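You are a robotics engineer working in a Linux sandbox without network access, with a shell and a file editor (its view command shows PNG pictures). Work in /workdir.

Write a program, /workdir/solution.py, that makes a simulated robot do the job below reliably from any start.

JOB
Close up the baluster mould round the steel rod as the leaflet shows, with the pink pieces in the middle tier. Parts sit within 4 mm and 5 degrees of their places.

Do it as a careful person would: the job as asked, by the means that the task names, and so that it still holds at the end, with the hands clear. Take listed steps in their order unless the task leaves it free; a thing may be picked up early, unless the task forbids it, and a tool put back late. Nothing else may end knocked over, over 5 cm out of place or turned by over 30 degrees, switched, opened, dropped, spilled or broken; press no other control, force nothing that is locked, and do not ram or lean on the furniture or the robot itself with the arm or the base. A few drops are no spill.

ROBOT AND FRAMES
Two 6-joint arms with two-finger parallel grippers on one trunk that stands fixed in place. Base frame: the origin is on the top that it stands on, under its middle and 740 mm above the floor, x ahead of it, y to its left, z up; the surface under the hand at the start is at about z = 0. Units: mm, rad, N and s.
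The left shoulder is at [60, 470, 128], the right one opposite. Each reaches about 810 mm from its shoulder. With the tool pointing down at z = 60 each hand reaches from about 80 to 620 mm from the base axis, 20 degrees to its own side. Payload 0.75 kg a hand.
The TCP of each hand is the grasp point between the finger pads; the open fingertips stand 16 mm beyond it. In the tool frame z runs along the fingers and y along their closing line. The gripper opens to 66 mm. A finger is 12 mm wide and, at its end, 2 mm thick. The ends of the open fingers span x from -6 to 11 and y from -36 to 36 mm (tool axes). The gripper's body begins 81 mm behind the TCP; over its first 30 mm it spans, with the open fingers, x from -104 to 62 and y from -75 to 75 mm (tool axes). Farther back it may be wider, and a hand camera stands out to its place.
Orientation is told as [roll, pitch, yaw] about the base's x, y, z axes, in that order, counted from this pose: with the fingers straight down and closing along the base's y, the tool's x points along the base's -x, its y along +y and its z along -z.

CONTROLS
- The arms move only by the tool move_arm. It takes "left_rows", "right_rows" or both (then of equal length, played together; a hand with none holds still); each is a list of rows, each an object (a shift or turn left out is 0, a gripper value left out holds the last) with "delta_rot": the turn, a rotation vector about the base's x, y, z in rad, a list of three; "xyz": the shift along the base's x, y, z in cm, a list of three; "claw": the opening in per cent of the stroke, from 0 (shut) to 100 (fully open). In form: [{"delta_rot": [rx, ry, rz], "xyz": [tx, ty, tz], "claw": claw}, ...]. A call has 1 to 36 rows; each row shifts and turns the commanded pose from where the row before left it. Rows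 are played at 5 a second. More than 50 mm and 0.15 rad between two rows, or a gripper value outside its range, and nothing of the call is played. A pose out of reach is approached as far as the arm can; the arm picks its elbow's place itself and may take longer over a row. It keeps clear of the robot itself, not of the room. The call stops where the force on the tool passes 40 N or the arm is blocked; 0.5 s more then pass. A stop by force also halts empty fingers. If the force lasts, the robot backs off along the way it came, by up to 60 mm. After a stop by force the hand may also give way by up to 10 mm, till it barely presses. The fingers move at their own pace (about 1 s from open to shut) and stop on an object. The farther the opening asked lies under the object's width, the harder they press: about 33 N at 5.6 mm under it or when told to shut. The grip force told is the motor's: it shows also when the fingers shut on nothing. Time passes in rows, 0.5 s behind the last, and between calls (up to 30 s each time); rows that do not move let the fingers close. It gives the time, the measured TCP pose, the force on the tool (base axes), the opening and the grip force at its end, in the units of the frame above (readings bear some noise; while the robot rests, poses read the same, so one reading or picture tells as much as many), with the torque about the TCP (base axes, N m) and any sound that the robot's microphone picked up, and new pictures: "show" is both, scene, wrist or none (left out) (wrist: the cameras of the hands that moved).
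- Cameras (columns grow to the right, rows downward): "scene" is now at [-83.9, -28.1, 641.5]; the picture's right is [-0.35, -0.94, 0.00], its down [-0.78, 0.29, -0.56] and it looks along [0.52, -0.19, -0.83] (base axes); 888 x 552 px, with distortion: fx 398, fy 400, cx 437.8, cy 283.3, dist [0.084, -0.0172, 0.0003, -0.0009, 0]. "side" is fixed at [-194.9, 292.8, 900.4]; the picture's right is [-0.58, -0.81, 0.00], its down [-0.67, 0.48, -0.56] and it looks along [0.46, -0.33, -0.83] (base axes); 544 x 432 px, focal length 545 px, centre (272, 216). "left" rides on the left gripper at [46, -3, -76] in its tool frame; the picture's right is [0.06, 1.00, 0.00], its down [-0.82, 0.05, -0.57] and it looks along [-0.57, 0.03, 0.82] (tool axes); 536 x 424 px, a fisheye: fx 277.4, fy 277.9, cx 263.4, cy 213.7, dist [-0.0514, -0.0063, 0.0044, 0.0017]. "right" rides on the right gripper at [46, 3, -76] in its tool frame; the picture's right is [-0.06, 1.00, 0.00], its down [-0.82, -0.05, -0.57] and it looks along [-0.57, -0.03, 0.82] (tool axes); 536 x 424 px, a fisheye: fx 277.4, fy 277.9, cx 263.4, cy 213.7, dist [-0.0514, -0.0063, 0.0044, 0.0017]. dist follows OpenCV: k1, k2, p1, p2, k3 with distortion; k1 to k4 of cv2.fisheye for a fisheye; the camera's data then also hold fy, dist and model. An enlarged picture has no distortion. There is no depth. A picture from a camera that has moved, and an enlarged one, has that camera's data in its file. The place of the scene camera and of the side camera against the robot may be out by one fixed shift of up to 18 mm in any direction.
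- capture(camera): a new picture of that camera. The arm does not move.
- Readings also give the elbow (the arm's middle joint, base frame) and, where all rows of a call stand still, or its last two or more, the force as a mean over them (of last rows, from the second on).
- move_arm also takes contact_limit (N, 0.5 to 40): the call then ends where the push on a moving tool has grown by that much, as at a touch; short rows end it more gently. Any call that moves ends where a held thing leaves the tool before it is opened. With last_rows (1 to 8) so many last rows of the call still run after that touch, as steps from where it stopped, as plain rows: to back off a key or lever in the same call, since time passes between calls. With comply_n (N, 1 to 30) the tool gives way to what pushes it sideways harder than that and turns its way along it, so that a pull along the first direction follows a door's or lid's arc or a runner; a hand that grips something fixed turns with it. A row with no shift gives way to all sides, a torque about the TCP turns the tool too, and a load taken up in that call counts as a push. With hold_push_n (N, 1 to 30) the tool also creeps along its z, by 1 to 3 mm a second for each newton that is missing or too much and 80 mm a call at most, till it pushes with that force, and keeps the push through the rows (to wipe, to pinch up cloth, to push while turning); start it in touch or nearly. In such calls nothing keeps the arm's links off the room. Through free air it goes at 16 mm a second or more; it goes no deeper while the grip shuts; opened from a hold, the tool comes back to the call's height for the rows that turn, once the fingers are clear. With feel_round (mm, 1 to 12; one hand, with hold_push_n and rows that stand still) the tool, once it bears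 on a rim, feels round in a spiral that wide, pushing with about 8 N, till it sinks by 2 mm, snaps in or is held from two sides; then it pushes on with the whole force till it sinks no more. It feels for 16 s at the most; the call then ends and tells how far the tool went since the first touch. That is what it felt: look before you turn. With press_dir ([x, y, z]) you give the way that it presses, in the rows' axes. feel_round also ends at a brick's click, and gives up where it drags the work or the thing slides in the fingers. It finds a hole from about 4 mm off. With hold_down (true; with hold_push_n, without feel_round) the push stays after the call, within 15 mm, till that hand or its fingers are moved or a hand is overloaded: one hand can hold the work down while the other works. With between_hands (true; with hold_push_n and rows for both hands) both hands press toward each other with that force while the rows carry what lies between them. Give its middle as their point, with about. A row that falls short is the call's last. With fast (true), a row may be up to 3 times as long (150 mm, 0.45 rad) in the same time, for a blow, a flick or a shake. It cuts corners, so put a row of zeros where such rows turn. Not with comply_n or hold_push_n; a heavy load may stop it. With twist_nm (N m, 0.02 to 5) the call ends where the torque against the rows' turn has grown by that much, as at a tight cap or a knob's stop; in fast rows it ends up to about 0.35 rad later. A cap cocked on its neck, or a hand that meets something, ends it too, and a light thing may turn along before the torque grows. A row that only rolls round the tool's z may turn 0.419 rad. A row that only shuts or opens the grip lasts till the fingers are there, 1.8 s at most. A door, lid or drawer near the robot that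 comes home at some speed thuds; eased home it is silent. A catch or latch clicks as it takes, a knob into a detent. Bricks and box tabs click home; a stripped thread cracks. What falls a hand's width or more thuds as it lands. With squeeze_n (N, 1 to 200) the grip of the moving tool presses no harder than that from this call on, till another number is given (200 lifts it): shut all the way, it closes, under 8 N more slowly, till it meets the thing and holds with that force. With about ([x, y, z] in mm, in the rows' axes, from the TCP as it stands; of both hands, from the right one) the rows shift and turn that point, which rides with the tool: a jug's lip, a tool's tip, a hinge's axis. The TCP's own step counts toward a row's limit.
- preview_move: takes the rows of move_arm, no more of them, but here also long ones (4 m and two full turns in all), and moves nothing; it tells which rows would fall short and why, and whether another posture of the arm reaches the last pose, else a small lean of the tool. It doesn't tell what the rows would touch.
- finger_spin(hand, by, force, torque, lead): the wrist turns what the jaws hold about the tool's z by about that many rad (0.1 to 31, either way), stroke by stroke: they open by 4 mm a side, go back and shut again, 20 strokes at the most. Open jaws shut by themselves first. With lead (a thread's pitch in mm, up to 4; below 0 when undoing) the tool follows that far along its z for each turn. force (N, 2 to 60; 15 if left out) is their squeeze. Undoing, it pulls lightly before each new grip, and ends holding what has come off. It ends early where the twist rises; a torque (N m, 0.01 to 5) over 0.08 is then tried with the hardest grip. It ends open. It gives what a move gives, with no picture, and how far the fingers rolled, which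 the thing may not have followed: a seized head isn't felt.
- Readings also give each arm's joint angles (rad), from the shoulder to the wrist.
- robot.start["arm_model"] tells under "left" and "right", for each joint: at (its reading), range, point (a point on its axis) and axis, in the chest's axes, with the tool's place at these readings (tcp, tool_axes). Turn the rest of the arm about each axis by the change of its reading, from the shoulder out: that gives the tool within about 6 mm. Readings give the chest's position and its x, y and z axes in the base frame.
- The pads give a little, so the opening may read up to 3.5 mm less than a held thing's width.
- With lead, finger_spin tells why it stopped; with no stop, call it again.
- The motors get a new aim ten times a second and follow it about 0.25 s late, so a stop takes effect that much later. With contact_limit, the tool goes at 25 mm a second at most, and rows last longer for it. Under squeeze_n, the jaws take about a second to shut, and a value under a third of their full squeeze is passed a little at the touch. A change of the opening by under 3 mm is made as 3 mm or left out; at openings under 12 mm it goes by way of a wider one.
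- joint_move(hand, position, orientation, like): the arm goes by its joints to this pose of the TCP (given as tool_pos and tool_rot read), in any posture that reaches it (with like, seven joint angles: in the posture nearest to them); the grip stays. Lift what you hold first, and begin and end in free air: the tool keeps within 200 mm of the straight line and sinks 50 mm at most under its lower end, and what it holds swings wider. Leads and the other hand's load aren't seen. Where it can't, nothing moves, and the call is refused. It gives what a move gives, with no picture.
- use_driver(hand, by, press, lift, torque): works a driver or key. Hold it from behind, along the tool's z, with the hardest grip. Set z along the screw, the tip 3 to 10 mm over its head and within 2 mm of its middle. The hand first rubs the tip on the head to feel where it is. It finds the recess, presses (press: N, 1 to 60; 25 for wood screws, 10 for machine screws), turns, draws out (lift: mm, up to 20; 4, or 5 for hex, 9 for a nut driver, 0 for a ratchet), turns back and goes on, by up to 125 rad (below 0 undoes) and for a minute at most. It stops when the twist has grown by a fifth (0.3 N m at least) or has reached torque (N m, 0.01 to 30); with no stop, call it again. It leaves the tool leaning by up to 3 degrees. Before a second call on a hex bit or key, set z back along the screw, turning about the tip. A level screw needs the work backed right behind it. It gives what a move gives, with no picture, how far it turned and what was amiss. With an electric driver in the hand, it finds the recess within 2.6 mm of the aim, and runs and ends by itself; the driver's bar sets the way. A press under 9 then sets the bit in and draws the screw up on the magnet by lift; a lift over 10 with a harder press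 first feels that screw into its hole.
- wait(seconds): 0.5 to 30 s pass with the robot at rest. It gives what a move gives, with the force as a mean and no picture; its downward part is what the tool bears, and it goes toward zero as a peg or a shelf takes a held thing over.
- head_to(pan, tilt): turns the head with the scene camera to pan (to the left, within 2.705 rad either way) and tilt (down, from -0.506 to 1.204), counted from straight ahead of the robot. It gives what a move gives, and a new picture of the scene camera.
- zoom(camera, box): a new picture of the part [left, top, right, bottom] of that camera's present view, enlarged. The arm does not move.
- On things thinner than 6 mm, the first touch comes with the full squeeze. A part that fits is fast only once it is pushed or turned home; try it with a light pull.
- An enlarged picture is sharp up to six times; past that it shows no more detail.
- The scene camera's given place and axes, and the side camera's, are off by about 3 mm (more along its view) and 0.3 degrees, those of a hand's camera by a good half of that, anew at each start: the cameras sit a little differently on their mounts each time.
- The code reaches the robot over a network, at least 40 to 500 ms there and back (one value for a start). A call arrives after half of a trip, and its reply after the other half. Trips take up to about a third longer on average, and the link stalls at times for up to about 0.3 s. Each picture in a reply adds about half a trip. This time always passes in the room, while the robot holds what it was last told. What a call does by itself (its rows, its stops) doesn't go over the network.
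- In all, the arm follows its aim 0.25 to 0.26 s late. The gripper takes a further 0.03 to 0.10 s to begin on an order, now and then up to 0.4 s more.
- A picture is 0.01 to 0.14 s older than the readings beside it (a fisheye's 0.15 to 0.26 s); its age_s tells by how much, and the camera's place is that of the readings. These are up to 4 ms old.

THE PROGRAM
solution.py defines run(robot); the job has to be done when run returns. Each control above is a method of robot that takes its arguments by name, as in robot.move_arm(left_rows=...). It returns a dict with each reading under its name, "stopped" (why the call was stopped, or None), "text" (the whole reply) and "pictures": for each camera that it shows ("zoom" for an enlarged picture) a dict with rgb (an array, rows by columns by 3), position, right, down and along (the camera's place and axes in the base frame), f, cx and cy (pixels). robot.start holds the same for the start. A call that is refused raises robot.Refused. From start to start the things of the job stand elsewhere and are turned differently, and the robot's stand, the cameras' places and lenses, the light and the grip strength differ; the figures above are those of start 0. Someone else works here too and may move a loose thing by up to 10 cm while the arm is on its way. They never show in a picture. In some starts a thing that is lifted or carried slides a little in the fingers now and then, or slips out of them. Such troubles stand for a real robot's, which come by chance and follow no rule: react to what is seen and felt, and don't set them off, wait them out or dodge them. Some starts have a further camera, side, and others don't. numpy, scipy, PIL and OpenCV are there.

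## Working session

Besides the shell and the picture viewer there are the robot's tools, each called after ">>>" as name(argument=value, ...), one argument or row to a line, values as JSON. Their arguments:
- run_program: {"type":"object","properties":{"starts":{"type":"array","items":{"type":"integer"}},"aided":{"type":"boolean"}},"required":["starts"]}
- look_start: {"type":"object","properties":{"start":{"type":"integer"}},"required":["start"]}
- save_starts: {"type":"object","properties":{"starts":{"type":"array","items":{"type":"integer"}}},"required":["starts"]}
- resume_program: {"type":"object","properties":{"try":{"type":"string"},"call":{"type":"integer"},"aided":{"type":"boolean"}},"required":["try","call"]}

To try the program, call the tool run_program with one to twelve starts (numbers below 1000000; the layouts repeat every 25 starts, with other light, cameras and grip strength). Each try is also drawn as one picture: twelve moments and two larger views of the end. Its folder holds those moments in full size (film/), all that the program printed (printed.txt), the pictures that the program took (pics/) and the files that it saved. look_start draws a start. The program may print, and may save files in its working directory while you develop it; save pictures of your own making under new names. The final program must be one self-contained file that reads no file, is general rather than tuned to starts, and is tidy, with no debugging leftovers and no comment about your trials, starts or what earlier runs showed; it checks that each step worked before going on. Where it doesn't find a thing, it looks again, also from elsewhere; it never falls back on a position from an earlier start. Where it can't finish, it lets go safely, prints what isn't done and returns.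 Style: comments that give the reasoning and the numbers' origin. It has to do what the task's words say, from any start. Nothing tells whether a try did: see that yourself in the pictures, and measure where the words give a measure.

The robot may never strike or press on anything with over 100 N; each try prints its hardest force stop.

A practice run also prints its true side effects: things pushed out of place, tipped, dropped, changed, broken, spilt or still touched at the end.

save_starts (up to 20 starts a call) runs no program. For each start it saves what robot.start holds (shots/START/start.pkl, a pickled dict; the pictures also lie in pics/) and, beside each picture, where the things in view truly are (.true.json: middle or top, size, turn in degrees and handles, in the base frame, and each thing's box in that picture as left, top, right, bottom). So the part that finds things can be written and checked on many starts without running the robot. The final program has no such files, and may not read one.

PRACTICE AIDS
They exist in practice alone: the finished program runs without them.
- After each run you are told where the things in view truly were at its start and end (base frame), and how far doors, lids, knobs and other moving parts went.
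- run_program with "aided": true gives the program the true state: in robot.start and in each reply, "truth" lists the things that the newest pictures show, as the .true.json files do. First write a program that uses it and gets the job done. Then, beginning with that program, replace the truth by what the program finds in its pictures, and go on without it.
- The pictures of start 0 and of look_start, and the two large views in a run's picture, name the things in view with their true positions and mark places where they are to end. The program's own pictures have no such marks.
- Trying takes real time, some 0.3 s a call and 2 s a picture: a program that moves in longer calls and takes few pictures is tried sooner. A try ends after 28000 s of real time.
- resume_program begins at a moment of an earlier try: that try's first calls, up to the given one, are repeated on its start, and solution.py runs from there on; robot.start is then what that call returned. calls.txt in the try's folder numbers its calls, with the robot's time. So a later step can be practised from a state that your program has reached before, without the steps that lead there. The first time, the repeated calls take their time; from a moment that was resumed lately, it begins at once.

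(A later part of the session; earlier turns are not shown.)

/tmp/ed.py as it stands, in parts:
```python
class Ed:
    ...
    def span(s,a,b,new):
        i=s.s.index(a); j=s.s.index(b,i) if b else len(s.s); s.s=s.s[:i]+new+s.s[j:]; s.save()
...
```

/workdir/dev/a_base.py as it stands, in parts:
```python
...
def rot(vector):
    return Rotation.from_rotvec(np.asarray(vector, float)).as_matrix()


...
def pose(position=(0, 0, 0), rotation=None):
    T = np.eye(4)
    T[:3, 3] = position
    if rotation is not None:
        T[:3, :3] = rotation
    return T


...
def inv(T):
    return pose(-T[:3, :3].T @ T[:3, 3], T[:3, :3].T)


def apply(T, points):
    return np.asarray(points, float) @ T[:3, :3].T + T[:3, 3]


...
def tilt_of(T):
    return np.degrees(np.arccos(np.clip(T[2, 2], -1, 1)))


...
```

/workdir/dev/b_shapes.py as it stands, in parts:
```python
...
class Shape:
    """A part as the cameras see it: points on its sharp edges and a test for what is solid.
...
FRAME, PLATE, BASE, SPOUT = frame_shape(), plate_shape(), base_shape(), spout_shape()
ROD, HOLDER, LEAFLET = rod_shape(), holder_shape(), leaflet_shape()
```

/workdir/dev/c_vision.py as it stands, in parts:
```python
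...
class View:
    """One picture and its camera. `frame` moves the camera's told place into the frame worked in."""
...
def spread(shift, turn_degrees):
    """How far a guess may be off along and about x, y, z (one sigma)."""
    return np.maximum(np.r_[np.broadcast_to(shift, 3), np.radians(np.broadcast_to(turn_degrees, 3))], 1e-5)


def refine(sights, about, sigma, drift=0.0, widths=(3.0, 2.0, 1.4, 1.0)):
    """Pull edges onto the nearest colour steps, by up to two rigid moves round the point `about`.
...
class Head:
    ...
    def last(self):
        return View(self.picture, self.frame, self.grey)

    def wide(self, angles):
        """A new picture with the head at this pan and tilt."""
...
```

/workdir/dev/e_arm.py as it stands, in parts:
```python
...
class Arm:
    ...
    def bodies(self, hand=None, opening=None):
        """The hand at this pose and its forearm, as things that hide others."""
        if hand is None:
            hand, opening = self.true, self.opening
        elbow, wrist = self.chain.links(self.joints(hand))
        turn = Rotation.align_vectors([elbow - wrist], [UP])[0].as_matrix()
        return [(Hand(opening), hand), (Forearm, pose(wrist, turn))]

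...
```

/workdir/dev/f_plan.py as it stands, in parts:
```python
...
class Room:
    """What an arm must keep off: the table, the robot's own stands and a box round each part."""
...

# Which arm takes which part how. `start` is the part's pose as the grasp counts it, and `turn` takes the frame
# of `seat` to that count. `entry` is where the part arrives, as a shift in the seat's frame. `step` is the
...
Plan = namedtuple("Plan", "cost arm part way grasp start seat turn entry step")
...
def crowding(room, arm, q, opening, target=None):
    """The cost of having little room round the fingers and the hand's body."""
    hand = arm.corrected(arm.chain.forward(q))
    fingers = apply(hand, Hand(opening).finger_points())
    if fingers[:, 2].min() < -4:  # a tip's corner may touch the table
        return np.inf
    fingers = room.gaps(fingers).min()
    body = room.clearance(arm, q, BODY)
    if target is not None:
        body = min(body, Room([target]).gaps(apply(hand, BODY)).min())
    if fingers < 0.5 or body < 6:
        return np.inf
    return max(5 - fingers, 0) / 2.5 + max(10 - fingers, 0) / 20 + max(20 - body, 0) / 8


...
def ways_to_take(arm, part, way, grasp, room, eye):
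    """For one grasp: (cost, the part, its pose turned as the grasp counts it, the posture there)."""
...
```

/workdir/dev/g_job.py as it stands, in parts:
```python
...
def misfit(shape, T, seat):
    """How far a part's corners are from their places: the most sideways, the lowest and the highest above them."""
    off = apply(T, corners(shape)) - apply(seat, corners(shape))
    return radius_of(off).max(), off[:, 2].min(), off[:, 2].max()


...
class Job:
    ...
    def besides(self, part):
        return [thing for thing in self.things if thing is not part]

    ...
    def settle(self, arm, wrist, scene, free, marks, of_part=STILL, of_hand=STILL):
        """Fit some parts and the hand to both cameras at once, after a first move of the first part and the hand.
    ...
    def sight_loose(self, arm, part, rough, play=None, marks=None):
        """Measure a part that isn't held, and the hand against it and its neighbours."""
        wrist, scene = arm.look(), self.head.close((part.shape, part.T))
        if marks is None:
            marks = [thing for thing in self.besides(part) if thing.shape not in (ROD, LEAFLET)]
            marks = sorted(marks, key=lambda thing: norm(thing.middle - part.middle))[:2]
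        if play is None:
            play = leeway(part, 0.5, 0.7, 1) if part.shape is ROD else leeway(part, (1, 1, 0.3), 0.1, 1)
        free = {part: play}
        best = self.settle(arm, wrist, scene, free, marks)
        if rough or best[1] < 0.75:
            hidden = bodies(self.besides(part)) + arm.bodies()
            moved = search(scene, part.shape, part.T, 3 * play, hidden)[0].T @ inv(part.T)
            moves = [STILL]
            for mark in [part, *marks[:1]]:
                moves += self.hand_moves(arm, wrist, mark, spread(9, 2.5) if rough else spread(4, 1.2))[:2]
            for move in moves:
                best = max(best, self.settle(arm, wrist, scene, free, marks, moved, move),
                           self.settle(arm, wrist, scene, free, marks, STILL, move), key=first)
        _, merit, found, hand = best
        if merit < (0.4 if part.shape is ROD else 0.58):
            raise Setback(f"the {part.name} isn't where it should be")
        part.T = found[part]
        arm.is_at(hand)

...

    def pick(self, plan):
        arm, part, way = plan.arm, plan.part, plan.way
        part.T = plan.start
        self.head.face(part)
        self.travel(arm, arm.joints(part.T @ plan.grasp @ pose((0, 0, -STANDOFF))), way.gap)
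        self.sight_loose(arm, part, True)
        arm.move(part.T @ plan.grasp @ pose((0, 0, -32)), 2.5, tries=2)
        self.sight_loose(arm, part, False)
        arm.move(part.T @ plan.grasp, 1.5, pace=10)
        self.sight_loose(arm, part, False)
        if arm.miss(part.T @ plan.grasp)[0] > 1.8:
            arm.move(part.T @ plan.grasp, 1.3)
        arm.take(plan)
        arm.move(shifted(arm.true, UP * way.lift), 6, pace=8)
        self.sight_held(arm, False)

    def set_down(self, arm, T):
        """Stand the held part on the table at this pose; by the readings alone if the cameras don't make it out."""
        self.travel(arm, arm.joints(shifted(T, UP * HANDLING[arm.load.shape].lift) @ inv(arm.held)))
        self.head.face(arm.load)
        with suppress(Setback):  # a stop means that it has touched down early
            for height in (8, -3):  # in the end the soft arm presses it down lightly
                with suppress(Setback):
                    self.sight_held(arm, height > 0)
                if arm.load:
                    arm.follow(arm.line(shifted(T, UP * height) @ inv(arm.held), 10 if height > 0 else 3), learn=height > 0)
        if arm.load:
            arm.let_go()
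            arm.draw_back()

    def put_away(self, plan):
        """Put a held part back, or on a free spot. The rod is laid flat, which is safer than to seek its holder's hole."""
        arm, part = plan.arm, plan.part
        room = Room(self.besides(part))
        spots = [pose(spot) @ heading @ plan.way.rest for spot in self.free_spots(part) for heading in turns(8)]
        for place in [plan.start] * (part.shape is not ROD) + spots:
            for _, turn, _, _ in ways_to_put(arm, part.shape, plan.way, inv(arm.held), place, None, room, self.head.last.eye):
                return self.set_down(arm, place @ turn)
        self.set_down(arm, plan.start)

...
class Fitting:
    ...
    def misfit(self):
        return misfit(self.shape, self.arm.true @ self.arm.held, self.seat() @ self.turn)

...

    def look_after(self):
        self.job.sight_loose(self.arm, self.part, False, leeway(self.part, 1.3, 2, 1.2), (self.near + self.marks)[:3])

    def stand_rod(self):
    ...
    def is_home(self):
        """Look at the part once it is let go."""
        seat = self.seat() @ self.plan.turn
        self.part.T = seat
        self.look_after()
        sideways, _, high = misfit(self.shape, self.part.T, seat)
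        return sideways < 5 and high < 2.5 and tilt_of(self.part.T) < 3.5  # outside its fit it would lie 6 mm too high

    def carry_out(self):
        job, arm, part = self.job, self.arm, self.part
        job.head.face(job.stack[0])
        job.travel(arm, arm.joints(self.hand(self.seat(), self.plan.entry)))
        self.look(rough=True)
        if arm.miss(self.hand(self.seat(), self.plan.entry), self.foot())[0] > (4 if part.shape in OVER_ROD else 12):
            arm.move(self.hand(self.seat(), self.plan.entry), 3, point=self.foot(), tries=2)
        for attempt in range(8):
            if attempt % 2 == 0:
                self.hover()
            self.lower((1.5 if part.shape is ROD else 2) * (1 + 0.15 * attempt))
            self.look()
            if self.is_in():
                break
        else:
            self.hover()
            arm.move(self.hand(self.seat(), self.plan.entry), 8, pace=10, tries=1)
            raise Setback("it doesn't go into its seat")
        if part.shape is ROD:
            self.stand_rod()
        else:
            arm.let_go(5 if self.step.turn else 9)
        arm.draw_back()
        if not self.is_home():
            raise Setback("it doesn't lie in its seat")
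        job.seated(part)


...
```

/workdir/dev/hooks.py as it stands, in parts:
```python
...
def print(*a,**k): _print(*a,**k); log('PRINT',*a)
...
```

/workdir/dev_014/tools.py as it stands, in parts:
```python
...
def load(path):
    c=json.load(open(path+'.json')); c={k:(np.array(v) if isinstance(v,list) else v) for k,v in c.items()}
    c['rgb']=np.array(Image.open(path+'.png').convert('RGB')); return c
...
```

```bash
cd /workdir; for f in dev/[a-z]_*.py; do awk 'length>120{print FILENAME":"FNR": "$0}' $f; done; grep -n "^def run" -A3 dev/g_job.py; head -20 solution.py; grep -n -B3 -A1 "^# ------" solution.py | head -60
```

```text
dev/b_shapes.py:143:     return Shape("yellow", lines, solid, boxes=[((-a, -b, 0), (a, b, H)), ((-a - 20, -b - 20, 0), (a + 20, b + 20, low))])
dev/e_arm.py:182:         """Go to a pose while `point` circles twice, up to `sway` mm wide. A circle takes 1.6 s, which the arm follows."""
dev/f_plan.py:260:             takes = [take for part, room in zip(parts, rooms) for take in ways_to_take(arm, part, way, grasp, room, eye)]
dev/f_plan.py:265:                 found.append(Plan(grasp_cost + take_cost + min(costs), arm, part, way, grasp, start, seat, turn, entry, step))
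dev/g_job.py:11: NAMES = {HOLDER: "rod holder", WHITE: "white half", PINK: "pink half", FRAME: "frame", PLATE: "top plate", SPOUT: "spout"}
dev/g_job.py:163:         """A part that was let go or lost above the table may be home, or askew in its seat. If not, it is sought anew."""
dev/g_job.py:231:         moves, fits = refine(sights, apply(poses[part], part.shape.middle), np.concatenate([*free.values(), spread(3, 1)]))
dev/g_job.py:272:             """What a slide costs a fit. The rim of the rod's hole looks like its foot, and its one side like the other."""
dev/g_job.py:293:                     best = max(best, self.settle(arm, wrist, scene, free, marks, move @ T @ inv(part.T), move), key=worth)
dev/g_job.py:336:                     arm.follow(arm.line(shifted(T, UP * height) @ inv(arm.held), 10 if height > 0 else 3), learn=height > 0)
dev/g_job.py:342:         """Put a held part back, or on a free spot. The rod is laid flat, which is safer than to seek its holder's hole."""
dev/g_job.py:347:             for _, turn, _, _ in ways_to_put(arm, part.shape, plan.way, inv(arm.held), place, None, room, self.head.last.eye):
dev/g_job.py:386:         """Lists of plans: straight to the seat, or else by way of a free spot, if a part lies awkwardly or has fallen."""
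dev/g_job.py:548:         return self.misfit()[2] < max(3.5, self.step.depth - 10) and tilt_of(inv(self.seat() @ self.turn) @ self.part.T) < 3.5
dev/g_job.py:554:         """The hole lets the rod lean by 3 degrees, which takes its middle 4 mm off: let go of it till it stays upright."""
606:def run(robot):
607-    job = Job(robot)
608-    try:
609-        job.survey()
"""Close the baluster mould round its steel rod, in the leaflet's order, with the pink halves in the middle tier.

The fits have about 1 mm of play, while the soft arms lie some millimetres and degrees from where they read. So
nothing is done by the readings alone: edge models of the parts are fitted to the scene camera's enlarged picture
and the hand camera's picture at once, which tells where the part, its seat and the hand truly are. Each step is
planned, picked, fitted, let go and looked at. After a setback the hands draw back, everything is sought afresh,
and the step is planned again. Lengths are in mm, angles in rad unless degrees are named; poses are 4 x 4 matrices.
"""
import copy
from collections import namedtuple
from contextlib import suppress
from functools import cache

import cv2
import numpy as np
from scipy.spatial.transform import Rotation

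UP = np.array([0.0, 0.0, 1.0])
STILL = np.eye(4)

19-STILL = np.eye(4)
20-
21-
22:# ----------------------------------------------------------------------------- poses
23-def rot(vector):
--
87-    return pair[0]
88-
89-
90:# ----------------------------------------------------------------------------- shapes
91-def ring(radius, z, start=0.0, end=2 * np.pi):
--
311-ROD, HOLDER, LEAFLET = rod_shape(), holder_shape(), leaflet_shape()
312-
313-
314:# ----------------------------------------------------------------------------- pictures
315-# Hue (degrees), saturation and value of each paint, in a picture scaled so that the table is grey at 1.
--
686-        return View(reply["pictures"]["zoom"], self.frame, self.grey)
687-
688-
689:# ----------------------------------------------------------------------------- arms
690-FINGERS_DOWN = np.diag([-1.0, 1.0, -1.0])
--
983-        return self.view(self.send([{}], self.command, show="wrist")["pictures"][self.side])
984-
985-
986:# ----------------------------------------------------------------------------- planning
987-class Part:
--
1251-    return found
1252-
1253-
1254:# ----------------------------------------------------------------------------- the job
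1255-# The leaflet's steps: the part, the height of its foot, its turn against the base, and how deep it goes into its fit.
```

```bash
cd /workdir; cat > /tmp/e9.py <<'EOF'
exec(open('/workdir/dev/ed.txt').read())
e=Ed('b_shapes.py')
e.rep('''    return Shape("yellow", lines, solid, boxes=[((-a, -b, 0), (a, b, H)), ((-a - 20, -b - 20, 0), (a + 20, b + 20, low))])''',
'''    foot_plate = ((-a - 20, -b - 20, 0), (a + 20, b + 20, low))
    return Shape("yellow", lines, solid, boxes=[((-a, -b, 0), (a, b, H)), foot_plate])''')
e=Ed('e_arm.py')
e.rep('''up to `sway` mm wide. A circle takes 1.6 s, which the arm follows."""''','''up to `sway` mm wide. At 1.6 s a circle the arm keeps up."""''')
e=Ed('f_plan.py')
e.rep('''            takes = [take for part, room in zip(parts, rooms) for take in ways_to_take(arm, part, way, grasp, room, eye)]''',
'''            takes = [take for part, room in zip(parts, rooms)
                     for take in ways_to_take(arm, part, way, grasp, room, eye)]''')
e.rep('''                found.append(Plan(grasp_cost + take_cost + min(costs), arm, part, way, grasp, start, seat, turn, entry, step))''',
'''                cost = grasp_cost + take_cost + min(costs)
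                found.append(Plan(cost, arm, part, way, grasp, start, seat, turn, entry, step))''')
e.rep('''    """The cost of having little room round the fingers and the hand's body."""''',
'''    """The cost of having little room round the fingers and the hand's body.

    Guided by its camera the hand comes within 2 mm at the fingers and 6 mm at its body; three times that is ample.
    """''')
e.rep('''# Which arm takes which part how.''','''# Which arm takes which part how. A `cost` of 1 is a mild drawback, such as a lean 20 degrees off the best one.
#''')
e=Ed('g_job.py')
e.rep('''FRAME: "frame", PLATE: "top plate", SPOUT: "spout"}''','''FRAME: "frame", PLATE: "top plate",
         SPOUT: "spout"}''')
e.rep('''"""A part that was let go or lost above the table may be home, or askew in its seat. If not, it is sought anew."""''',
'''"""A part let go or lost above the table may be home, or askew in its seat. If not, it is sought anew."""''')
e.rep('''        moves, fits = refine(sights, apply(poses[part], part.shape.middle), np.concatenate([*free.values(), spread(3, 1)]))''',
'''        sigma = np.concatenate([*free.values(), spread(3, 1)])  # the hand's error changes that much on a short move
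        moves, fits = refine(sights, apply(poses[part], part.shape.middle), sigma)''')
e.rep('''"""What a slide costs a fit. The rim of the rod's hole looks like its foot, and its one side like the other."""''',
'''"""What a slide costs a fit: the rim of the rod's hole looks like its foot, its one side like the other."""''')
e.rep('''                    best = max(best, self.settle(arm, wrist, scene, free, marks, move @ T @ inv(part.T), move), key=worth)''',
'''                    trial = self.settle(arm, wrist, scene, free, marks, move @ T @ inv(part.T), move)
                    best = max(best, trial, key=worth)''')
e.rep('''            for height in (8, -3):  # in the end the soft arm presses it down lightly
''','''            for height, pace in ((8, 10), (-3, 3)):  # in the end the soft arm presses it down lightly
''')
e.rep('''@ inv(arm.held), 10 if height > 0 else 3), learn=height > 0)''','''@ inv(arm.held), pace), learn=height > 0)''')
e.rep('''"""Put a held part back, or on a free spot. The rod is laid flat, which is safer than to seek its holder's hole."""''',
'''"""Put a held part back, or on a free spot. The rod is laid flat, so that it needn't find its holder's hole."""''')
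e.rep('''        room = Room(self.besides(part))
        spots = [pose(spot) @ heading @ plan.way.rest''','''        room, eye = Room(self.besides(part)), self.head.last.eye
        spots = [pose(spot) @ heading @ plan.way.rest''')
e.rep("place, None, room, self.head.last.eye):","place, None, room, eye):")
e.rep('''"""Lists of plans: straight to the seat, or else by way of a free spot, if a part lies awkwardly or has fallen."""''',
'''"""Lists of plans: straight to the seat, or by way of a free spot if a part lies awkwardly or has fallen."""''')
e.rep('''        return self.misfit()[2] < max(3.5, self.step.depth - 10) and tilt_of(inv(self.seat() @ self.turn) @ self.part.T) < 3.5''',
'''        tilt = tilt_of(inv(self.seat() @ self.turn) @ self.part.T)
        return self.misfit()[2] < max(3.5, self.step.depth - 10) and tilt < 3.5''')
e.rep('''"""The hole lets the rod lean by 3 degrees, which takes its middle 4 mm off: let go of it till it stays upright."""''',
'''"""The hole lets the rod lean by 3 degrees, which takes its middle 4 mm off: set it up till it stays upright."""''')
e.rep('''        """Measure a part that isn't held, and the hand against it and its neighbours."""''',
'''        """Measure a part that isn't held, and the hand against it and its neighbours.

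        After a long way (`rough`) the hand may be 20 mm and 6 degrees from its reading, so it is first searched for.
        """''')
e.rep('''        if merit < (0.4 if part.shape is ROD else 0.58):''','''        if merit < (0.4 if part.shape is ROD else 0.58):  # grey on grey, the rod shows fewer of its edges''')
e.rep('''    def pick(self, plan):
''','''    def pick(self, plan):
        """Close in on a part in three stages, with a look before each; then lift it and see how it sits."""
''')
e.rep('''    def carry_out(self):
''','''    def carry_out(self):
        """Arrive, then lower the part with a sway that grows from 2 to 4 mm, from a fresh hover every second try."""
''')
e.rep('''    def look_after(self):
''','''    def look_after(self):
        """Measure the part once it is let go."""
''')
e.rep('''        """Look at the part once it is let go."""
        seat =''','''        seat =''')
EOF
python3 /tmp/e9.py; grep -n -A5 "^# Which arm" dev/f_plan.py
```

```text
175:# Which arm takes which part how. A `cost` of 1 is a mild drawback, such as a lean 20 degrees off the best one.
176-# `start` is the part's pose as the grasp counts it, and `turn` takes the frame
177-# of `seat` to that count. `entry` is where the part arrives, as a shift in the seat's frame. `step` is the
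178-# leaflet's step that this does, or None if the part is only shifted on the table.
179-Plan = namedtuple("Plan", "cost arm part way grasp start seat turn entry step")
180-
```

```bash
cd /workdir; python3 - <<'EOF'
exec(open('/workdir/dev/ed.txt').read())
e=Ed('f_plan.py')
e.span('# `start` is the part','Plan = namedtuple','''# `start` is the part's pose as the grasp counts it, and `turn` takes the frame of `seat` to that count. `entry` is
# where the part arrives, as a shift in the seat's frame. `step` is the leaflet's step that this does, or None if
# the part is only shifted on the table.
''')
EOF
./build.sh; awk 'length>120' solution.py; rm -rf dev_018; cp -r dev dev_018; ./build.sh dev/hooks.py
```

```text
1886 solution.py
2034 solution.py
```

>>> run_program(
  starts=[27,29,33,34,35,36,37,53],
)

```text
start 27: the program ran to its end; ended at 906 s after 471 calls; force stops 0; side effects: none; picture: runs/019_start27/film.png
truly, at the start (base frame, mm): steel rod middle [497.0, 216.0, 101.0], turned -53.0 degrees; white mould piece middle [135.0, 11.0, 25.0], turned -101.0 degrees; white mould piece middle [393.0, 199.0, 25.0], turned 95.0 degrees; blue frame middle [123.0, -159.0, 8.0], turned -65.0 degrees; pink mould piece middle [175.0, 170.0, 25.0], turned -121.0 degrees; pink mould piece middle [511.0, -27.0, 25.0], turned 83.0 degrees; blue frame middle [313.0, -425.0, 8.0], turned -143.0 degrees; white mould piece middle [272.0, 84.0, 25.0], turned -82.0 degrees; white mould piece middle [303.0, 260.0, 25.0], turned 95.0 degrees; green top plate middle [477.0, -232.0, 10.0], turned -97.0 degrees; pouring spout middle [602.0, -394.0, 19.0], turned -37.0 degrees; rod holder middle [497.0, 216.0, 18.0], turned -53.0 degrees; leaflet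 middle [660.0, -123.0, 133.0], turned -88.0 degrees
truly, at the end (base frame, mm): steel rod middle [320.0, -100.0, 105.0], turned -60.0 degrees; white mould piece middle [344.0, -99.0, 155.0], turned -89.0 degrees; white mould piece middle [299.0, -99.0, 55.0], turned 90.0 degrees; blue frame middle [322.0, -99.0, 80.0], turned -90.0 degrees; pink mould piece middle [344.0, -98.0, 105.0], turned -90.0 degrees; pink mould piece middle [300.0, -99.0, 105.0], turned 91.0 degrees; blue frame middle [322.0, -99.0, 130.0], turned 91.0 degrees; white mould piece middle [343.0, -99.0, 55.0], turned -90.0 degrees; white mould piece middle [300.0, -100.0, 155.0], turned 91.0 degrees; green top plate middle [321.0, -99.0, 182.0], turned -89.0 degrees; pouring spout middle [321.0, -100.0, 201.0], turned 20.0 degrees; rod holder middle [495.0, 216.0, 18.0], turned -54.0 degrees
the mould is closed
left 0 calls 471 real 1679 cpu 195

start 29: the program ran to its end; ended at 1050 s after 499 calls; force stops 0; side effects: none; picture: runs/019_start29/film.png
truly, at the start (base frame, mm): steel rod middle [482.0, 307.0, 101.0], turned -88.0 degrees; white mould piece middle [157.0, 144.0, 25.0], turned -93.0 degrees; white mould piece middle [413.0, 364.0, 25.0], turned 89.0 degrees; blue frame middle [275.0, -183.0, 8.0], turned -15.0 degrees; pink mould piece middle [234.0, 323.0, 25.0], turned -101.0 degrees; pink mould piece middle [467.0, 159.0, 25.0], turned 101.0 degrees; blue frame middle [249.0, -396.0, 8.0], turned -161.0 degrees; white mould piece middle [289.0, 187.0, 25.0], turned -78.0 degrees; white mould piece middle [322.0, 360.0, 25.0], turned 79.0 degrees; green top plate middle [466.0, -203.0, 10.0], turned -93.0 degrees; pouring spout middle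 [473.0, -2.0, 19.0], turned -168.0 degrees; rod holder middle [482.0, 307.0, 18.0], turned -88.0 degrees; leaflet middle [646.0, 63.0, 133.0], turned -93.0 degrees; drying plaster roundel middle [680.0, 550.0, 13.0], turned -90.0 degrees
truly, at the end (base frame, mm): steel rod middle [320.0, 0.0, 105.0], turned -86.0 degrees; white mould piece middle [342.0, -1.0, 155.0], turned -90.0 degrees; white mould piece middle [299.0, 0.0, 55.0], turned 90.0 degrees; blue frame middle [321.0, 0.0, 80.0], turned -89.0 degrees; pink mould piece middle [344.0, 0.0, 105.0], turned -90.0 degrees; pink mould piece middle [300.0, 0.0, 105.0], turned 91.0 degrees; blue frame middle [321.0, 0.0, 130.0], turned 90.0 degrees; white mould piece middle [343.0, 1.0, 55.0], turned -90.0 degrees; white mould piece middle [298.0, -1.0, 155.0], turned 90.0 degrees; green top plate middle [320.0, 0.0, 182.0], turned -90.0 degrees; pouring spout middle [321.0, 1.0, 201.0], turned -167.0 degrees; rod holder middle [486.0, 305.0, 18.0], turned -87.0 degrees
the mould is closed
left 0 calls 499 real 1864 cpu 195

start 33: the program ran to its end; ended at 927 s after 495 calls; force stops 0; side effects: none; picture: runs/019_start33/film.png
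truly, at the start (base frame, mm): steel rod middle [471.0, 232.0, 101.0], turned -84.0 degrees; white mould piece middle [204.0, 191.0, 25.0], turned -113.0 degrees; white mould piece middle [408.0, 412.0, 25.0], turned 84.0 degrees; blue frame middle [134.0, -58.0, 8.0], turned -85.0 degrees; pink mould piece middle [230.0, 382.0, 25.0], turned -93.0 degrees; pink mould piece middle [442.0, 122.0, 25.0], turned 111.0 degrees; blue frame middle [196.0, -329.0, 8.0], turned 49.0 degrees; white mould piece middle [306.0, 241.0, 25.0], turned -82.0 degrees; white mould piece middle [315.0, 426.0, 25.0], turned 79.0 degrees; green top plate middle [492.0, -169.0, 10.0], turned -101.0 degrees; pouring spout middle [454.0, -388.0, 19.0], turned -28.0 degrees; rod holder middle [471.0, 232.0, 18.0], turned -84.0 degrees; leaflet middle [656.0, 157.0, 133.0], turned -91.0 degrees
truly, at the end (base frame, mm): steel rod middle [320.0, 50.0, 105.0], turned -119.0 degrees; white mould piece middle [342.0, 49.0, 155.0], turned -89.0 degrees; white mould piece middle [298.0, 49.0, 55.0], turned 91.0 degrees; blue frame middle [321.0, 49.0, 80.0], turned -89.0 degrees; pink mould piece middle [343.0, 49.0, 105.0], turned -89.0 degrees; pink mould piece middle [299.0, 48.0, 105.0], turned 91.0 degrees; blue frame middle [321.0, 49.0, 130.0], turned -89.0 degrees; white mould piece middle [342.0, 50.0, 55.0], turned -89.0 degrees; white mould piece middle [298.0, 48.0, 155.0], turned 91.0 degrees; green top plate middle [319.0, 49.0, 182.0], turned -89.0 degrees; pouring spout middle [319.0, 49.0, 201.0], turned -56.0 degrees; rod holder middle [469.0, 232.0, 18.0], turned -84.0 degrees
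setback: the pink half isn't where it should be
the mould is closed
left 0 calls 495 real 1779 cpu 209

start 34: the program ran to its end; ended at 960 s after 453 calls; force stops 0; side effects: none; picture: runs/019_start34/film.png
truly, at the start (base frame, mm): steel rod middle [548.0, 170.0, 101.0], turned -77.0 degrees; white mould piece middle [140.0, 17.0, 25.0], turned -122.0 degrees; white mould piece middle [427.0, 197.0, 25.0], turned 89.0 degrees; blue frame middle [129.0, -151.0, 8.0], turned 18.0 degrees; pink mould piece middle [109.0, 208.0, 25.0], turned -82.0 degrees; pink mould piece middle [454.0, -3.0, 25.0], turned 118.0 degrees; blue frame middle [264.0, -339.0, 8.0], turned -156.0 degrees; white mould piece middle [255.0, 111.0, 25.0], turned -89.0 degrees; white mould piece middle [302.0, 237.0, 25.0], turned 100.0 degrees; green top plate middle [458.0, -303.0, 10.0], turned -90.0 degrees; pouring spout middle [526.0, -564.0, 19.0], turned 113.0 degrees; rod holder middle [548.0, 170.0, 18.0], turned -77.0 degrees; leaflet middle [658.0, -173.0, 133.0], turned -92.0 degrees
truly, at the end (base frame, mm): steel rod middle [320.0, -100.0, 105.0], turned -88.0 degrees; white mould piece middle [343.0, -99.0, 55.0], turned -90.0 degrees; white mould piece middle [301.0, -100.0, 155.0], turned 90.0 degrees; blue frame middle [323.0, -100.0, 130.0], turned 90.0 degrees; pink mould piece middle [344.0, -99.0, 105.0], turned -90.0 degrees; pink mould piece middle [300.0, -100.0, 105.0], turned 90.0 degrees; blue frame middle [321.0, -100.0, 80.0], turned 90.0 degrees; white mould piece middle [345.0, -100.0, 155.0], turned -90.0 degrees; white mould piece middle [299.0, -99.0, 55.0], turned 90.0 degrees; green top plate middle [322.0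, -99.0, 182.0], turned -90.0 degrees; pouring spout middle [321.0, -99.0, 201.0], turned 141.0 degrees
the mould is closed
left 0 calls 453 real 1804 cpu 219

start 35: the program ran to its end; ended at 972 s after 512 calls; force stops 0; side effects: none; picture: runs/019_start35/film.png
truly, at the start (base frame, mm): steel rod middle [439.0, 188.0, 101.0], turned -91.0 degrees; white mould piece middle [133.0, 75.0, 25.0], turned -88.0 degrees; white mould piece middle [359.0, 273.0, 25.0], turned 98.0 degrees; blue frame middle [86.0, -218.0, 8.0], turned 79.0 degrees; pink mould piece middle [150.0, 246.0, 25.0], turned -106.0 degrees; pink mould piece middle [421.0, 67.0, 25.0], turned 71.0 degrees; blue frame middle [546.0, -417.0, 8.0], turned -66.0 degrees; white mould piece middle [239.0, 145.0, 25.0], turned -99.0 degrees; white mould piece middle [260.0, 313.0, 25.0], turned 87.0 degrees; green top plate middle [384.0, -251.0, 10.0], turned -85.0 degrees; pouring spout middle [347.0, -506.0, 19.0], turned -47.0 degrees; rod holder middle [439.0, 188.0, 18.0], turned -91.0 degrees; leaflet middle [600.0, -54.0, 133.0], turned -88.0 degrees
truly, at the end (base frame, mm): steel rod middle [270.0, -50.0, 105.0], turned -120.0 degrees; white mould piece middle [293.0, -50.0, 55.0], turned -90.0 degrees; white mould piece middle [249.0, -50.0, 55.0], turned 90.0 degrees; blue frame middle [272.0, -49.0, 130.0], turned 91.0 degrees; pink mould piece middle [294.0, -50.0, 105.0], turned -89.0 degrees; pink mould piece middle [250.0, -50.0, 105.0], turned 91.0 degrees; blue frame middle [271.0, -50.0, 80.0], turned -89.0 degrees; white mould piece middle [293.0, -49.0, 155.0], turned -89.0 degrees; white mould piece middle [249.0, -49.0, 155.0], turned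 91.0 degrees; green top plate middle [270.0, -49.0, 182.0], turned -89.0 degrees; pouring spout middle [269.0, -50.0, 201.0], turned -45.0 degrees; rod holder middle [436.0, 189.0, 18.0], turned -91.0 degrees; drying plaster roundel middle [630.0, 500.0, 13.0], turned -90.0 degrees
setback: the white half isn't where it should be
the mould is closed
left 0 calls 512 real 1884 cpu 231

start 36: the program ran to its end; ended at 963 s after 477 calls; force stops 0; side effects: none; picture: runs/019_start36/film.png
truly, at the start (base frame, mm): steel rod middle [541.0, 308.0, 101.0], turned -71.0 degrees; white mould piece middle [178.0, 94.0, 25.0], turned -113.0 degrees; white mould piece middle [408.0, 321.0, 25.0], turned 102.0 degrees; blue frame middle [158.0, -98.0, 8.0], turned -88.0 degrees; pink mould piece middle [148.0, 242.0, 25.0], turned -55.0 degrees; pink mould piece middle [457.0, 196.0, 25.0], turned 117.0 degrees; blue frame middle [233.0, -320.0, 8.0], turned 35.0 degrees; white mould piece middle [307.0, 203.0, 25.0], turned -76.0 degrees; white mould piece middle [313.0, 343.0, 25.0], turned 95.0 degrees; green top plate middle [437.0, -191.0, 10.0], turned 107.0 degrees; pouring spout middle [589.0, -347.0, 19.0], turned -180.0 degrees; rod holder middle [541.0, 308.0, 18.0], turned -71.0 degrees; leaflet middle [657.0, 39.0, 133.0], turned -91.0 degrees
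truly, at the end (base frame, mm): steel rod middle [320.0, 0.0, 105.0], turned -88.0 degrees; white mould piece middle [342.0, 0.0, 55.0], turned -89.0 degrees; white mould piece middle [298.0, -1.0, 55.0], turned 91.0 degrees; blue frame middle [321.0, -1.0, 80.0], turned -89.0 degrees; pink mould piece middle [344.0, 0.0, 105.0], turned -89.0 degrees; pink mould piece middle [300.0, -1.0, 105.0], turned 91.0 degrees; blue frame middle [322.0, -1.0, 130.0], turned -89.0 degrees; white mould piece middle [343.0, 0.0, 155.0], turned -89.0 degrees; white mould piece middle [300.0, -1.0, 155.0], turned 91.0 degrees; green top plate middle [321.0, 0.0, 182.0], turned 91.0 degrees; pouring spout middle [321.0, 0.0, 201.0], turned -117.0 degrees; rod holder middle [539.0, 308.0, 18.0], turned -71.0 degrees
the mould is closed
left 0 calls 477 real 1746 cpu 185

start 37: the program ran to its end; ended at 892 s after 492 calls; force stops 0; side effects: none; picture: runs/019_start37/film.png
truly, at the start (base frame, mm): steel rod middle [519.0, 301.0, 101.0], turned -57.0 degrees; white mould piece middle [183.0, 202.0, 25.0], turned -80.0 degrees; white mould piece middle [388.0, 397.0, 25.0], turned 86.0 degrees; blue frame middle [237.0, -109.0, 8.0], turned 177.0 degrees; pink mould piece middle [162.0, 327.0, 25.0], turned -59.0 degrees; pink mould piece middle [415.0, 272.0, 25.0], turned 77.0 degrees; blue frame middle [125.0, -277.0, 8.0], turned 35.0 degrees; white mould piece middle [312.0, 234.0, 25.0], turned -106.0 degrees; white mould piece middle [305.0, 399.0, 25.0], turned 90.0 degrees; green top plate middle [423.0, -130.0, 10.0], turned 94.0 degrees; pouring spout middle [550.0, -304.0, 19.0], turned -155.0 degrees; rod holder middle [519.0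, 301.0, 18.0], turned -57.0 degrees; drying plaster roundel middle [680.0, 600.0, 13.0], turned -90.0 degrees
truly, at the end (base frame, mm): steel rod middle [323.0, 50.0, 105.0], turned -120.0 degrees; white mould piece middle [300.0, 50.0, 155.0], turned 90.0 degrees; white mould piece middle [299.0, 51.0, 55.0], turned 90.0 degrees; blue frame middle [321.0, 51.0, 80.0], turned 91.0 degrees; pink mould piece middle [300.0, 50.0, 105.0], turned 90.0 degrees; pink mould piece middle [344.0, 50.0, 105.0], turned -90.0 degrees; blue frame middle [321.0, 50.0, 130.0], turned -90.0 degrees; white mould piece middle [343.0, 50.0, 55.0], turned -90.0 degrees; white mould piece middle [344.0, 50.0, 155.0], turned -90.0 degrees; green top plate middle [321.0, 51.0, 182.0], turned 90.0 degrees; pouring spout middle [320.0, 51.0, 201.0], turned 178.0 degrees; rod holder middle [521.0, 301.0, 18.0], turned -57.0 degrees
the mould is closed
left 0 calls 492 real 1706 cpu 234

start 53: the program ran to its end; ended at 1070 s after 524 calls; force stops 0; side effects: none; picture: runs/019_start53/film.png
truly, at the start (base frame, mm): steel rod middle [508.0, 132.0, 101.0], turned -99.0 degrees; white mould piece middle [107.0, -35.0, 25.0], turned -117.0 degrees; white mould piece middle [404.0, 202.0, 25.0], turned 60.0 degrees; blue frame middle [128.0, -229.0, 8.0], turned -121.0 degrees; pink mould piece middle [113.0, 227.0, 25.0], turned -108.0 degrees; pink mould piece middle [352.0, 63.0, 25.0], turned 78.0 degrees; blue frame middle [371.0, -465.0, 8.0], turned -66.0 degrees; white mould piece middle [190.0, 89.0, 25.0], turned -105.0 degrees; white mould piece middle [309.0, 245.0, 25.0], turned 83.0 degrees; green top plate middle [459.0, -196.0,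 10.0], turned -103.0 degrees; pouring spout middle [612.0, -468.0, 19.0], turned -38.0 degrees; rod holder middle [508.0, 132.0, 18.0], turned -99.0 degrees; leaflet middle [664.0, -128.0, 133.0], turned -87.0 degrees
truly, at the end (base frame, mm): steel rod middle [320.0, -100.0, 105.0], turned -120.0 degrees; white mould piece middle [343.0, -100.0, 55.0], turned -90.0 degrees; white mould piece middle [299.0, -100.0, 55.0], turned 90.0 degrees; blue frame middle [320.0, -101.0, 130.0], turned -89.0 degrees; pink mould piece middle [342.0, -100.0, 105.0], turned -89.0 degrees; pink mould piece middle [298.0, -101.0, 105.0], turned 91.0 degrees; blue frame middle [321.0, -100.0, 80.0], turned -89.0 degrees; white mould piece middle [342.0, -101.0, 155.0], turned -89.0 degrees; white mould piece middle [298.0, -102.0, 155.0], turned 91.0 degrees; green top plate middle [319.0, -102.0, 182.0], turned -89.0 degrees; pouring spout middle [318.0, -103.0, 201.0], turned 49.0 degrees
setback: it left the fingers
the mould is closed
left 0 calls 524 real 1866 cpu 191
```

```bash
cd /workdir; for s in 53 34 37 27; do echo == $s; grep -h "STOCK" runs/019_start$s/log.txt | head -1 | grep -o "base.*"; grep -h "PLACED\|PRINT" runs/019_start$s/log.txt | cut -d']' -f2- | cut -c1-90; done; ls runs/019_start53 | grep -v "^o0\|^cp"
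```

```text
== 53
base [ 317.5 -113.1    0. ] -90
 PLACED rod [-0.2 -0.  -0.9] [-0.3 -0.   0. ]
 PLACED far half of tier 1 [-0.1 -0.6 -0. ] [-0.3 -0.  -0.3]
 PLACED near half of tier 1 [0.9 0.1 0.2] [-0.2 -0.2 -0.2]
 PLACED lower frame [1.5 1.5 0.4] [-0.2  0.1 -0. ]
 PLACED far half of tier 2 [0.5 0.1 0. ] [-0.3 -0.   0.1]
 PLACED near half of tier 2 [ 2.  -0.4 -0.3] [-0.3 -0.2  1.3]
 PRINT setback: it left the fingers
 PLACED upper frame [-0.5  1.2 -0. ] [-0.3  0.   0.9]
 PLACED far half of tier 3 [-0.8  1.9 -0.1] [-0.3 -0.   0.5]
 PLACED near half of tier 3 [ 0.6 -1.3 -0.8] [-0.5 -0.   1.6]
 PLACED top plate [-0.1 -0.3 -0.1] [-0.1 -0.1  0.9]
 PLACED spout [-1.3 -2.2  0.3] [-0.3 -0.1 -0. ]
 PRINT the mould is closed
 PRINT left 0 calls 524 real 1866 cpu 191
== 34
base [307.  -95.6   0. ] -90
 PLACED rod [0.3 0.5 0.4] [ 0.3 -0.2 -0. ]
 PLACED far half of tier 1 [ 0.3 -0.3  0.6] [0.3 0.2 0. ]
 PLACED near half of tier 1 [0.5 0.5 0.6] [ 0.3  0.1 -0.1]
 PLACED lower frame [0.5 1.  0.6] [0.2 0.1 0.3]
 PLACED far half of tier 2 [0.8 1.1 0. ] [ 0.4  0.3 -0.2]
 PLACED near half of tier 2 [1.8 0.3 0.2] [0.3 0.  1.5]
 PLACED upper frame [1.  1.6 0.6] [0.2 0.1 0.3]
 PLACED far half of tier 3 [0.7 0.4 0.8] [0.3 0.2 0.8]
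 PLACED near half of tier 3 [ 2.4 -0.9  0.4] [0.3 0.  2.1]
 PLACED top plate [ 3.4 -0.4  0.6] [ 0.3  0.  -0.2]
 PLACED spout [1.4 0.2 1.2] [0.3 0.  0. ]
 PRINT the mould is closed
 PRINT left 0 calls 453 real 1804 cpu 219
== 37
base [327.5  44.3   0. ] -90
 PLACED rod [-0.4 -0.1 -0.7] [ 0.1  0.5 -0. ]
 PLACED far half of tier 1 [-1.1 -0.4  0.2] [ 0.   0.1 -0.6]
 PLACED near half of tier 1 [ 0.7  0.2 -0.1] [ 0.2 -0.1  0.7]
 PLACED lower frame [1.3 1.  0.5] [-0.2  0.2  0.2]
 PLACED far half of tier 2 [ 0.8 -1.   0.2] [-0.1 -0.  -0. ]
 PLACED near half of tier 2 [1.5 0.1 0.1] [ 0.1 -0.2  1.6]
 PLACED upper frame [1.8 0.4 0.6] [-0.   0.2  0.3]
 PLACED far half of tier 3 [ 1.6 -0.9  0.2] [0.  0.  0.2]
 PLACED near half of tier 3 [ 2.8 -0.8 -0.7] [ 0.1 -0.1  0.6]
 PLACED top plate [ 3.   0.2 -0.3] [-0.2 -0.1 -0.4]
 PLACED spout [1.  1.  0.2] [-0.  0. -0.]
 PRINT the mould is closed
 PRINT left 0 calls 492 real 1706 cpu 234
== 27
base [ 311.8 -113.7    0. ] -90
 PLACED rod [-0.2  0.2 -0.5] [-0.3 -0.2  0. ]
 PLACED far half of tier 1 [-0.5  0.4 -0.2] [-0.3 -0.  -0.6]
 PLACED near half of tier 1 [ 0.6 -0.2 -0.4] [-0.3  0.1 -0.5]
 PLACED lower frame [1.5 1.4 0.1] [-0.1  0.1 -0.1]
 PLACED far half of tier 2 [ 1.4 -0.1 -0.2] [-0.2  0.   0.5]
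 PLACED near half of tier 2 [ 2.1  1.6 -0.5] [-0.2  0.  -0.7]
 PLACED upper frame [ 2.8  2.9 -0. ] [-0.2 -0.  -0.2]
 PLACED far half of tier 3 [-0.2  3.5 -0.3] [-0.3 -0.  -0.3]
 PLACED near half of tier 3 [ 2.8  1.  -0.7] [-0.4 -0.1  1.7]
 PLACED top plate [1.7 2.1 0.1] [-0.1 -0.   0.7]
 PLACED spout [0.9 0.6 0.3] [-0.2 -0.  -0. ]
 PRINT the mould is closed
 PRINT left 0 calls 471 real 1679 cpu 195
calls.txt
film
film.png
log.txt
pics
printed.txt
rec.pkl
solution.py
```

```bash
cd /workdir; sed -n '/PLACE rod/,/PLACED rod/p' runs/019_start37/log.txt | cut -c1-190;  sed -n '/PLACE top plate/,$p' runs/019_start53/log.txt | grep -v "cand\|STOCK\|move\|travel" | cut -c1-230
```

```text
[74 t73] PLACE rod
[75 t80]   travel left miss [0.2 0.4 2.6] q [-0.73, 0.78, 0.88, -0.73, 1.7, 1.84]
[77 t80]   see x4 1.3s m0.81 81/171 90/211 78/202 dh [-3.7 -3.2 -0.8 -4.1  0.9  0.2] in[ 0.1  2.1 -3.6 -0.4  0.5  0.1] OFF[-1.9 -9.7 63.6][-3.9 -0.2  0.2]
[78 t84]   move 1 [1.5 0.3]
[80 t85]   see x1 0.2s m0.86 82/172 89/206 92/294 dh [ 0.7  0.7 -0.3 -0.1  0.4 -0.2] in[ 0.4  1.9 -2.8 -0.3  0.7 -0.1] OFF[-0.6  0.9 26.4][-0.2  0.4  0.2]
[81 t90]   wrig 1.5 aim [ 0.  0. 18.] got [-1.8 -2.6 21. ] [-0.5  0.6  0.1] F [12. -9.  8.]
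[82 t95]   wrig 1.5 aim [ 0.9  1.3 16.5] got [-1.9 -1.  20.8] [-0.4  0.4 -0.1] F [-9.  9. -2.]
[83 t100]   wrig 1.5 aim [ 1.9  1.8 16.3] got [ 0.1  1.5 12.6] [ 0.4  0.4 -0.1] F [ 0. -1. -2.]
[84 t105]   wrig 0.9 aim [ 1.8  1.  -2.5] got [ 0.3 -1.9  0.7] [-0.5  0.7  0.2] F [ 2. -3.  4.]
[86 t106]   see x1 0.2s m0.86 81/139 88/172 92/331 dh [ 0.1 -0.3 -0.2  0.1 -0.  -0. ] in[-0.4  1.8 -1.9 -1.3  0.2 -0.1] OFF[-0.6 -0.2 -0.3][0.3 1.5 0.1]
[87 t108]   move 1 [1.5 0.5]
[89 t108]   see x1 0.2s m0.85 81/139 88/170 91/328 dh [ 0.3  0.2  0.1  0.   0.  -0.1] in[-0.5  1.8 -1.9 -1.2  0.3 -0.3] OFF[-0.  -0.1 -0.3][0.2 0.3 0.1]
[91 t111]   grip 27.3
[93 t112]   see x1 0.2s m0.83 86/158 78/193 90/328 dh [-0.7  0.5 -0.1 -0.2 -0.3  0.3] REST[-0.5 -0.1 -2.1][0.  0.9 0.2]
[94 t116]   move 1 [1.5 0.3]
[96 t116]   see x1 0.2s m0.85 93/183 75/195 92/350 dh [-0.3  0.8 -0.1 -0.2  0.1  0.2] REST[-0.4 -0.1 -0.7][ 0.1  0.5 -0. ]
[96 t116] PLACED rod [-0.4 -0.1 -0.7] [ 0.1  0.5 -0. ]
[469 t938] PLACE top plate
[472 t949]   see x4 2.4s m0.78 83/166 86/374 91/43 69/77 72/59 80/192 57/43 0/0 0/0 dh [ 1.9  1.2 -0.6  0.7 -1.1 -1.2] in[ 0.3 -0.8 -2.7  0.4  1.3 -0.1] OFF[ 4.8  5.2 62.3][ 1.  -0.6 -0.5] n[-0.5 -0.6] n[-0.4  0.2]
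[477 t959]   see x1 0.6s m0.76 80/162 86/375 0/0 58/13 0/0 93/160 36/48 82/27 54/13 dh [-0.9 -0.5  0.7 -0.3  0.2  0.3] in[ 0.1 -1.1 -2.3  0.3  1.1 -0.2] OFF[-1.3 -0.1 15.3][ 0.  -0.   0.2] n[ 0.2 -0.1] n[ 0.1 -0. ]
[478 t965]   wrig 2.0 aim [0. 0. 6.] got [-0.1 -0.6  1.3] [-0.2  0.5 -0.3] F [3. 3. 0.]
[479 t970]   wrig 1.2 aim [-0.3  0.5 -2.5] got [-1.3  0.3  0.5] [ 0.4 -0.3 -0.2] F [-4. -4. -3.]
[481 t971]   see x4 2.4s m0.74 78/163 86/370 15/3 0/0 6/3 98/67 52/53 72/38 67/11 dh [-0.  -0.2  0.   0.1 -0.1  0.1] in[ 0.1 -1.  -2.5  0.4  1.3 -0.3] OFF[-1.1  0.2  0.6][ 0.2 -0.4 -0.6] n[-0.1 -0.2] n[-0.5 -0.3]
[483 t977]   grip 30.5
[486 t982]   see x1 0.3s m0.73 83/214 84/401 16/5 52/11 61/75 dh [ 0.8 -0.1 -0.3  0.3 -0.1 -0. ] REST[-0.5  0.4 -0.1][-0.1 -0.1 -0.5]
[486 t982] PLACED top plate [-0.1 -0.3 -0.1] [-0.1 -0.1  0.9]
[487 t982]   there? spout True 0.00/11
[488 t982]   choose 4.1s
[488 t982] PICK spout right lean20u cost1.9 [ 611.9 -481.4    0.1] r[   0.2   -0.1 -120.2] entry (0, 0, 50.5)
[498 t1007]   grip 48.2
[501 t1010]   see x1 0.2s m0.85 95/177 82/128 dh [ 0.3 -0.2  0.3 -0.5 -0.2 -0.1] in[-0.2 -0.2 -0.4  0.2  0.  -0.4]
[501 t1010] PLACE spout
[504 t1024]   see x7 3.2s m0.86 96/174 90/192 77/169 86/187 0/0 0/0 0/0 dh [-1.6  2.6 -2.8  2.1 -1.4 -0.7] in[-2.6 -2.5 -4.8  0.3 -3.1 -0.5] OFF[ 4.4  9.8 51.5][ 4.   1.5 -0.2] n[-0.1 -0.1]
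[510 t1036]   see x1 0.4s m0.84 97/172 94/188 83/171 85/331 15/4 0/0 4/2 dh [-0.1 -0.8  0.5 -0.   0.1  0.5] in[-2.8 -2.9 -4.6  0.2 -3.   0. ] OFF[ 0.1 -1.  17.6][-0.  -0.1  0.1] n[-0.1  0.1]
[511 t1042]   wrig 2.0 aim [0. 0. 8.] got [-1.2 -1.   9.5] [ 0.3  0.  -0. ] F [-5. -5. -5.]
[512 t1047]   wrig 2.0 aim [0.6 0.5 5. ] got [2.3 2.2 3.9] [-0.  -0.1  0.1] F [10.  9.  6.]
[513 t1052]   wrig 1.2 aim [-0.4 -0.5 -2.5] got [-1.2 -1.8  1.1] [ 0.5 -0.5 -0. ] F [-6. -5. -6.]
[515 t1053]   see x1 0.4s m0.84 98/173 85/199 86/153 85/317 34/2 0/0 0/1 dh [ 0.2 -0.4 -0.   0.  -0.   0.3] in[-2.5 -2.7 -4.6  0.3 -2.9  0.3] OFF[-0.8 -1.   1.2][ 0.5 -0.5 -0. ] n[-0.5 -1.1]
[517 t1057]   grip 56.2
[520 t1061]   see x1 0.3s m0.90 98/190 96/226 81/164 0/0 0/0 dh [-0.1  0.8  0.5  0.  -0.  -0.5] REST[-0.6 -0.9  0.3][-0.3 -0.1 -0. ]
[520 t1061] PLACED spout [-1.3 -2.2  0.3] [-0.3 -0.1 -0. ]
[524 t1068] PRINT the mould is closed
[524 t1068] PRINT left 0 calls 524 real 1866 cpu 191
```

```bash
cd /workdir; cat > /tmp/rod.py <<'EOF'
exec(open('/workdir/dev/tools.py').read()); exec(open('/workdir/dev/replay.txt').read())
import re
rn=sys.argv[1]; d='/workdir/runs/'+rn
R,P=pictures(d); cps=sorted(int(f[-7:-3]) for f in glob.glob(d+'/cp*.gz'))
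marks={int(m.group(1)):m.group(2) for m in re.finditer(r'\[(\d+) t\d+\] (PLACED? [a-z 0-9]+)',open(d+'/log.txt').read())}
out=[]; cur=None
for k in sorted(P):
    cp=max([c for c in cps if c<k],default=None)
    if cp is None or not P[k] or not P[k].endswith('zoom'): continue
    if cp!=cur: job,plan=state(rn,cp); cur=cp
    if plan is None or len(job.stack)<2: continue
    v=View(load(P[k]),job.head.frame,job.head.grey); foot=job.stack[1].T[:3,3]; hid=bodies(job.stack[:1]+job.stack[2:])
    best=None
    for a in (-2,0,2):
        for b in (-2,0,2):
            T=pose(foot,rot(np.radians([-b,a,0])))
            (mv,),(f,)=refine([(v,ROD,T,hid,(1,))],foot,spread(0.01,(1,1,0.01))); f.T=mv@T
            if best is None or f.support>best.support: best=f
    if best.count>25 and best.support>0.55: out.append(f'{k}:{best.T[0,2]*57.3:.1f},{best.T[1,2]*57.3:.1f}')
    if k in marks: out.append('<'+marks[k][7:].strip()+'>\n')
print(rn,' '.join(out))
EOF
python3 /tmp/rod.py 019_start37 & python3 /tmp/rod.py 019_start27; wait
```

```text
019_start27 97:-0.1,0.3 100:2.6,-0.4 105:2.6,-0.4 110:1.6,-0.2 115:2.4,-0.4 <far half of tier 1>
 120:-0.1,0.3 123:-0.2,0.3 146:2.4,-0.4 150:1.9,-0.3 155:1.9,-0.3 <near half of tier 1>
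 159:-0.1,0.3 162:-0.2,0.3 186:-0.1,0.3 189:0.3,0.2 193:0.3,0.2 198:1.4,-0.1 <lower frame>
 202:-0.1,0.3 204:-0.2,0.3 224:-0.1,0.3 229:-0.2,0.3 232:-0.2,0.3 236:-0.2,0.3 241:-0.2,0.3 <far half of tier 2>
 244:-0.1,0.3 246:-0.2,0.3 <near half of tier 2>
 288:-0.2,0.3 312:-0.2,0.3 316:-0.1,0.3 321:-0.2,0.3 <upper frame>
 324:-0.2,0.3 347:-0.1,0.3 352:-0.2,0.3 356:-0.2,0.3 361:-0.2,0.3 <far half of tier 3>
 363:-0.2,0.3 382:-0.2,0.3 391:-0.2,0.3 <near half of tier 3>
 <top plate>
 453:-0.2,0.3 <spout>

019_start37 125:1.9,0.1 129:2.0,0.1 133:1.9,0.1 138:1.9,0.1 <far half of tier 1>
 144:2.0,0.0 145:0.2,-0.2 164:2.1,0.1 167:1.9,0.1 171:2.2,0.1 176:2.0,0.1 <near half of tier 1>
 205:2.0,0.1 211:2.0,0.1 214:2.0,0.1 218:1.9,0.1 221:2.0,0.1 226:1.9,0.1 <lower frame>
 255:1.9,0.1 258:1.9,0.1 262:1.9,0.1 267:2.0,0.1 <far half of tier 2>
 290:0.3,-0.1 <near half of tier 2>
 332:2.0,0.1 335:2.0,0.1 339:2.0,0.1 344:2.0,0.1 <upper frame>
 367:2.0,0.1 370:1.9,0.1 375:1.9,0.1 380:1.9,0.1 <far half of tier 3>
 401:1.9,0.1 <near half of tier 3>
 <top plate>
 471:2.0,0.1 488:2.0,0.1 <spout>
 491:1.9,0.1
```

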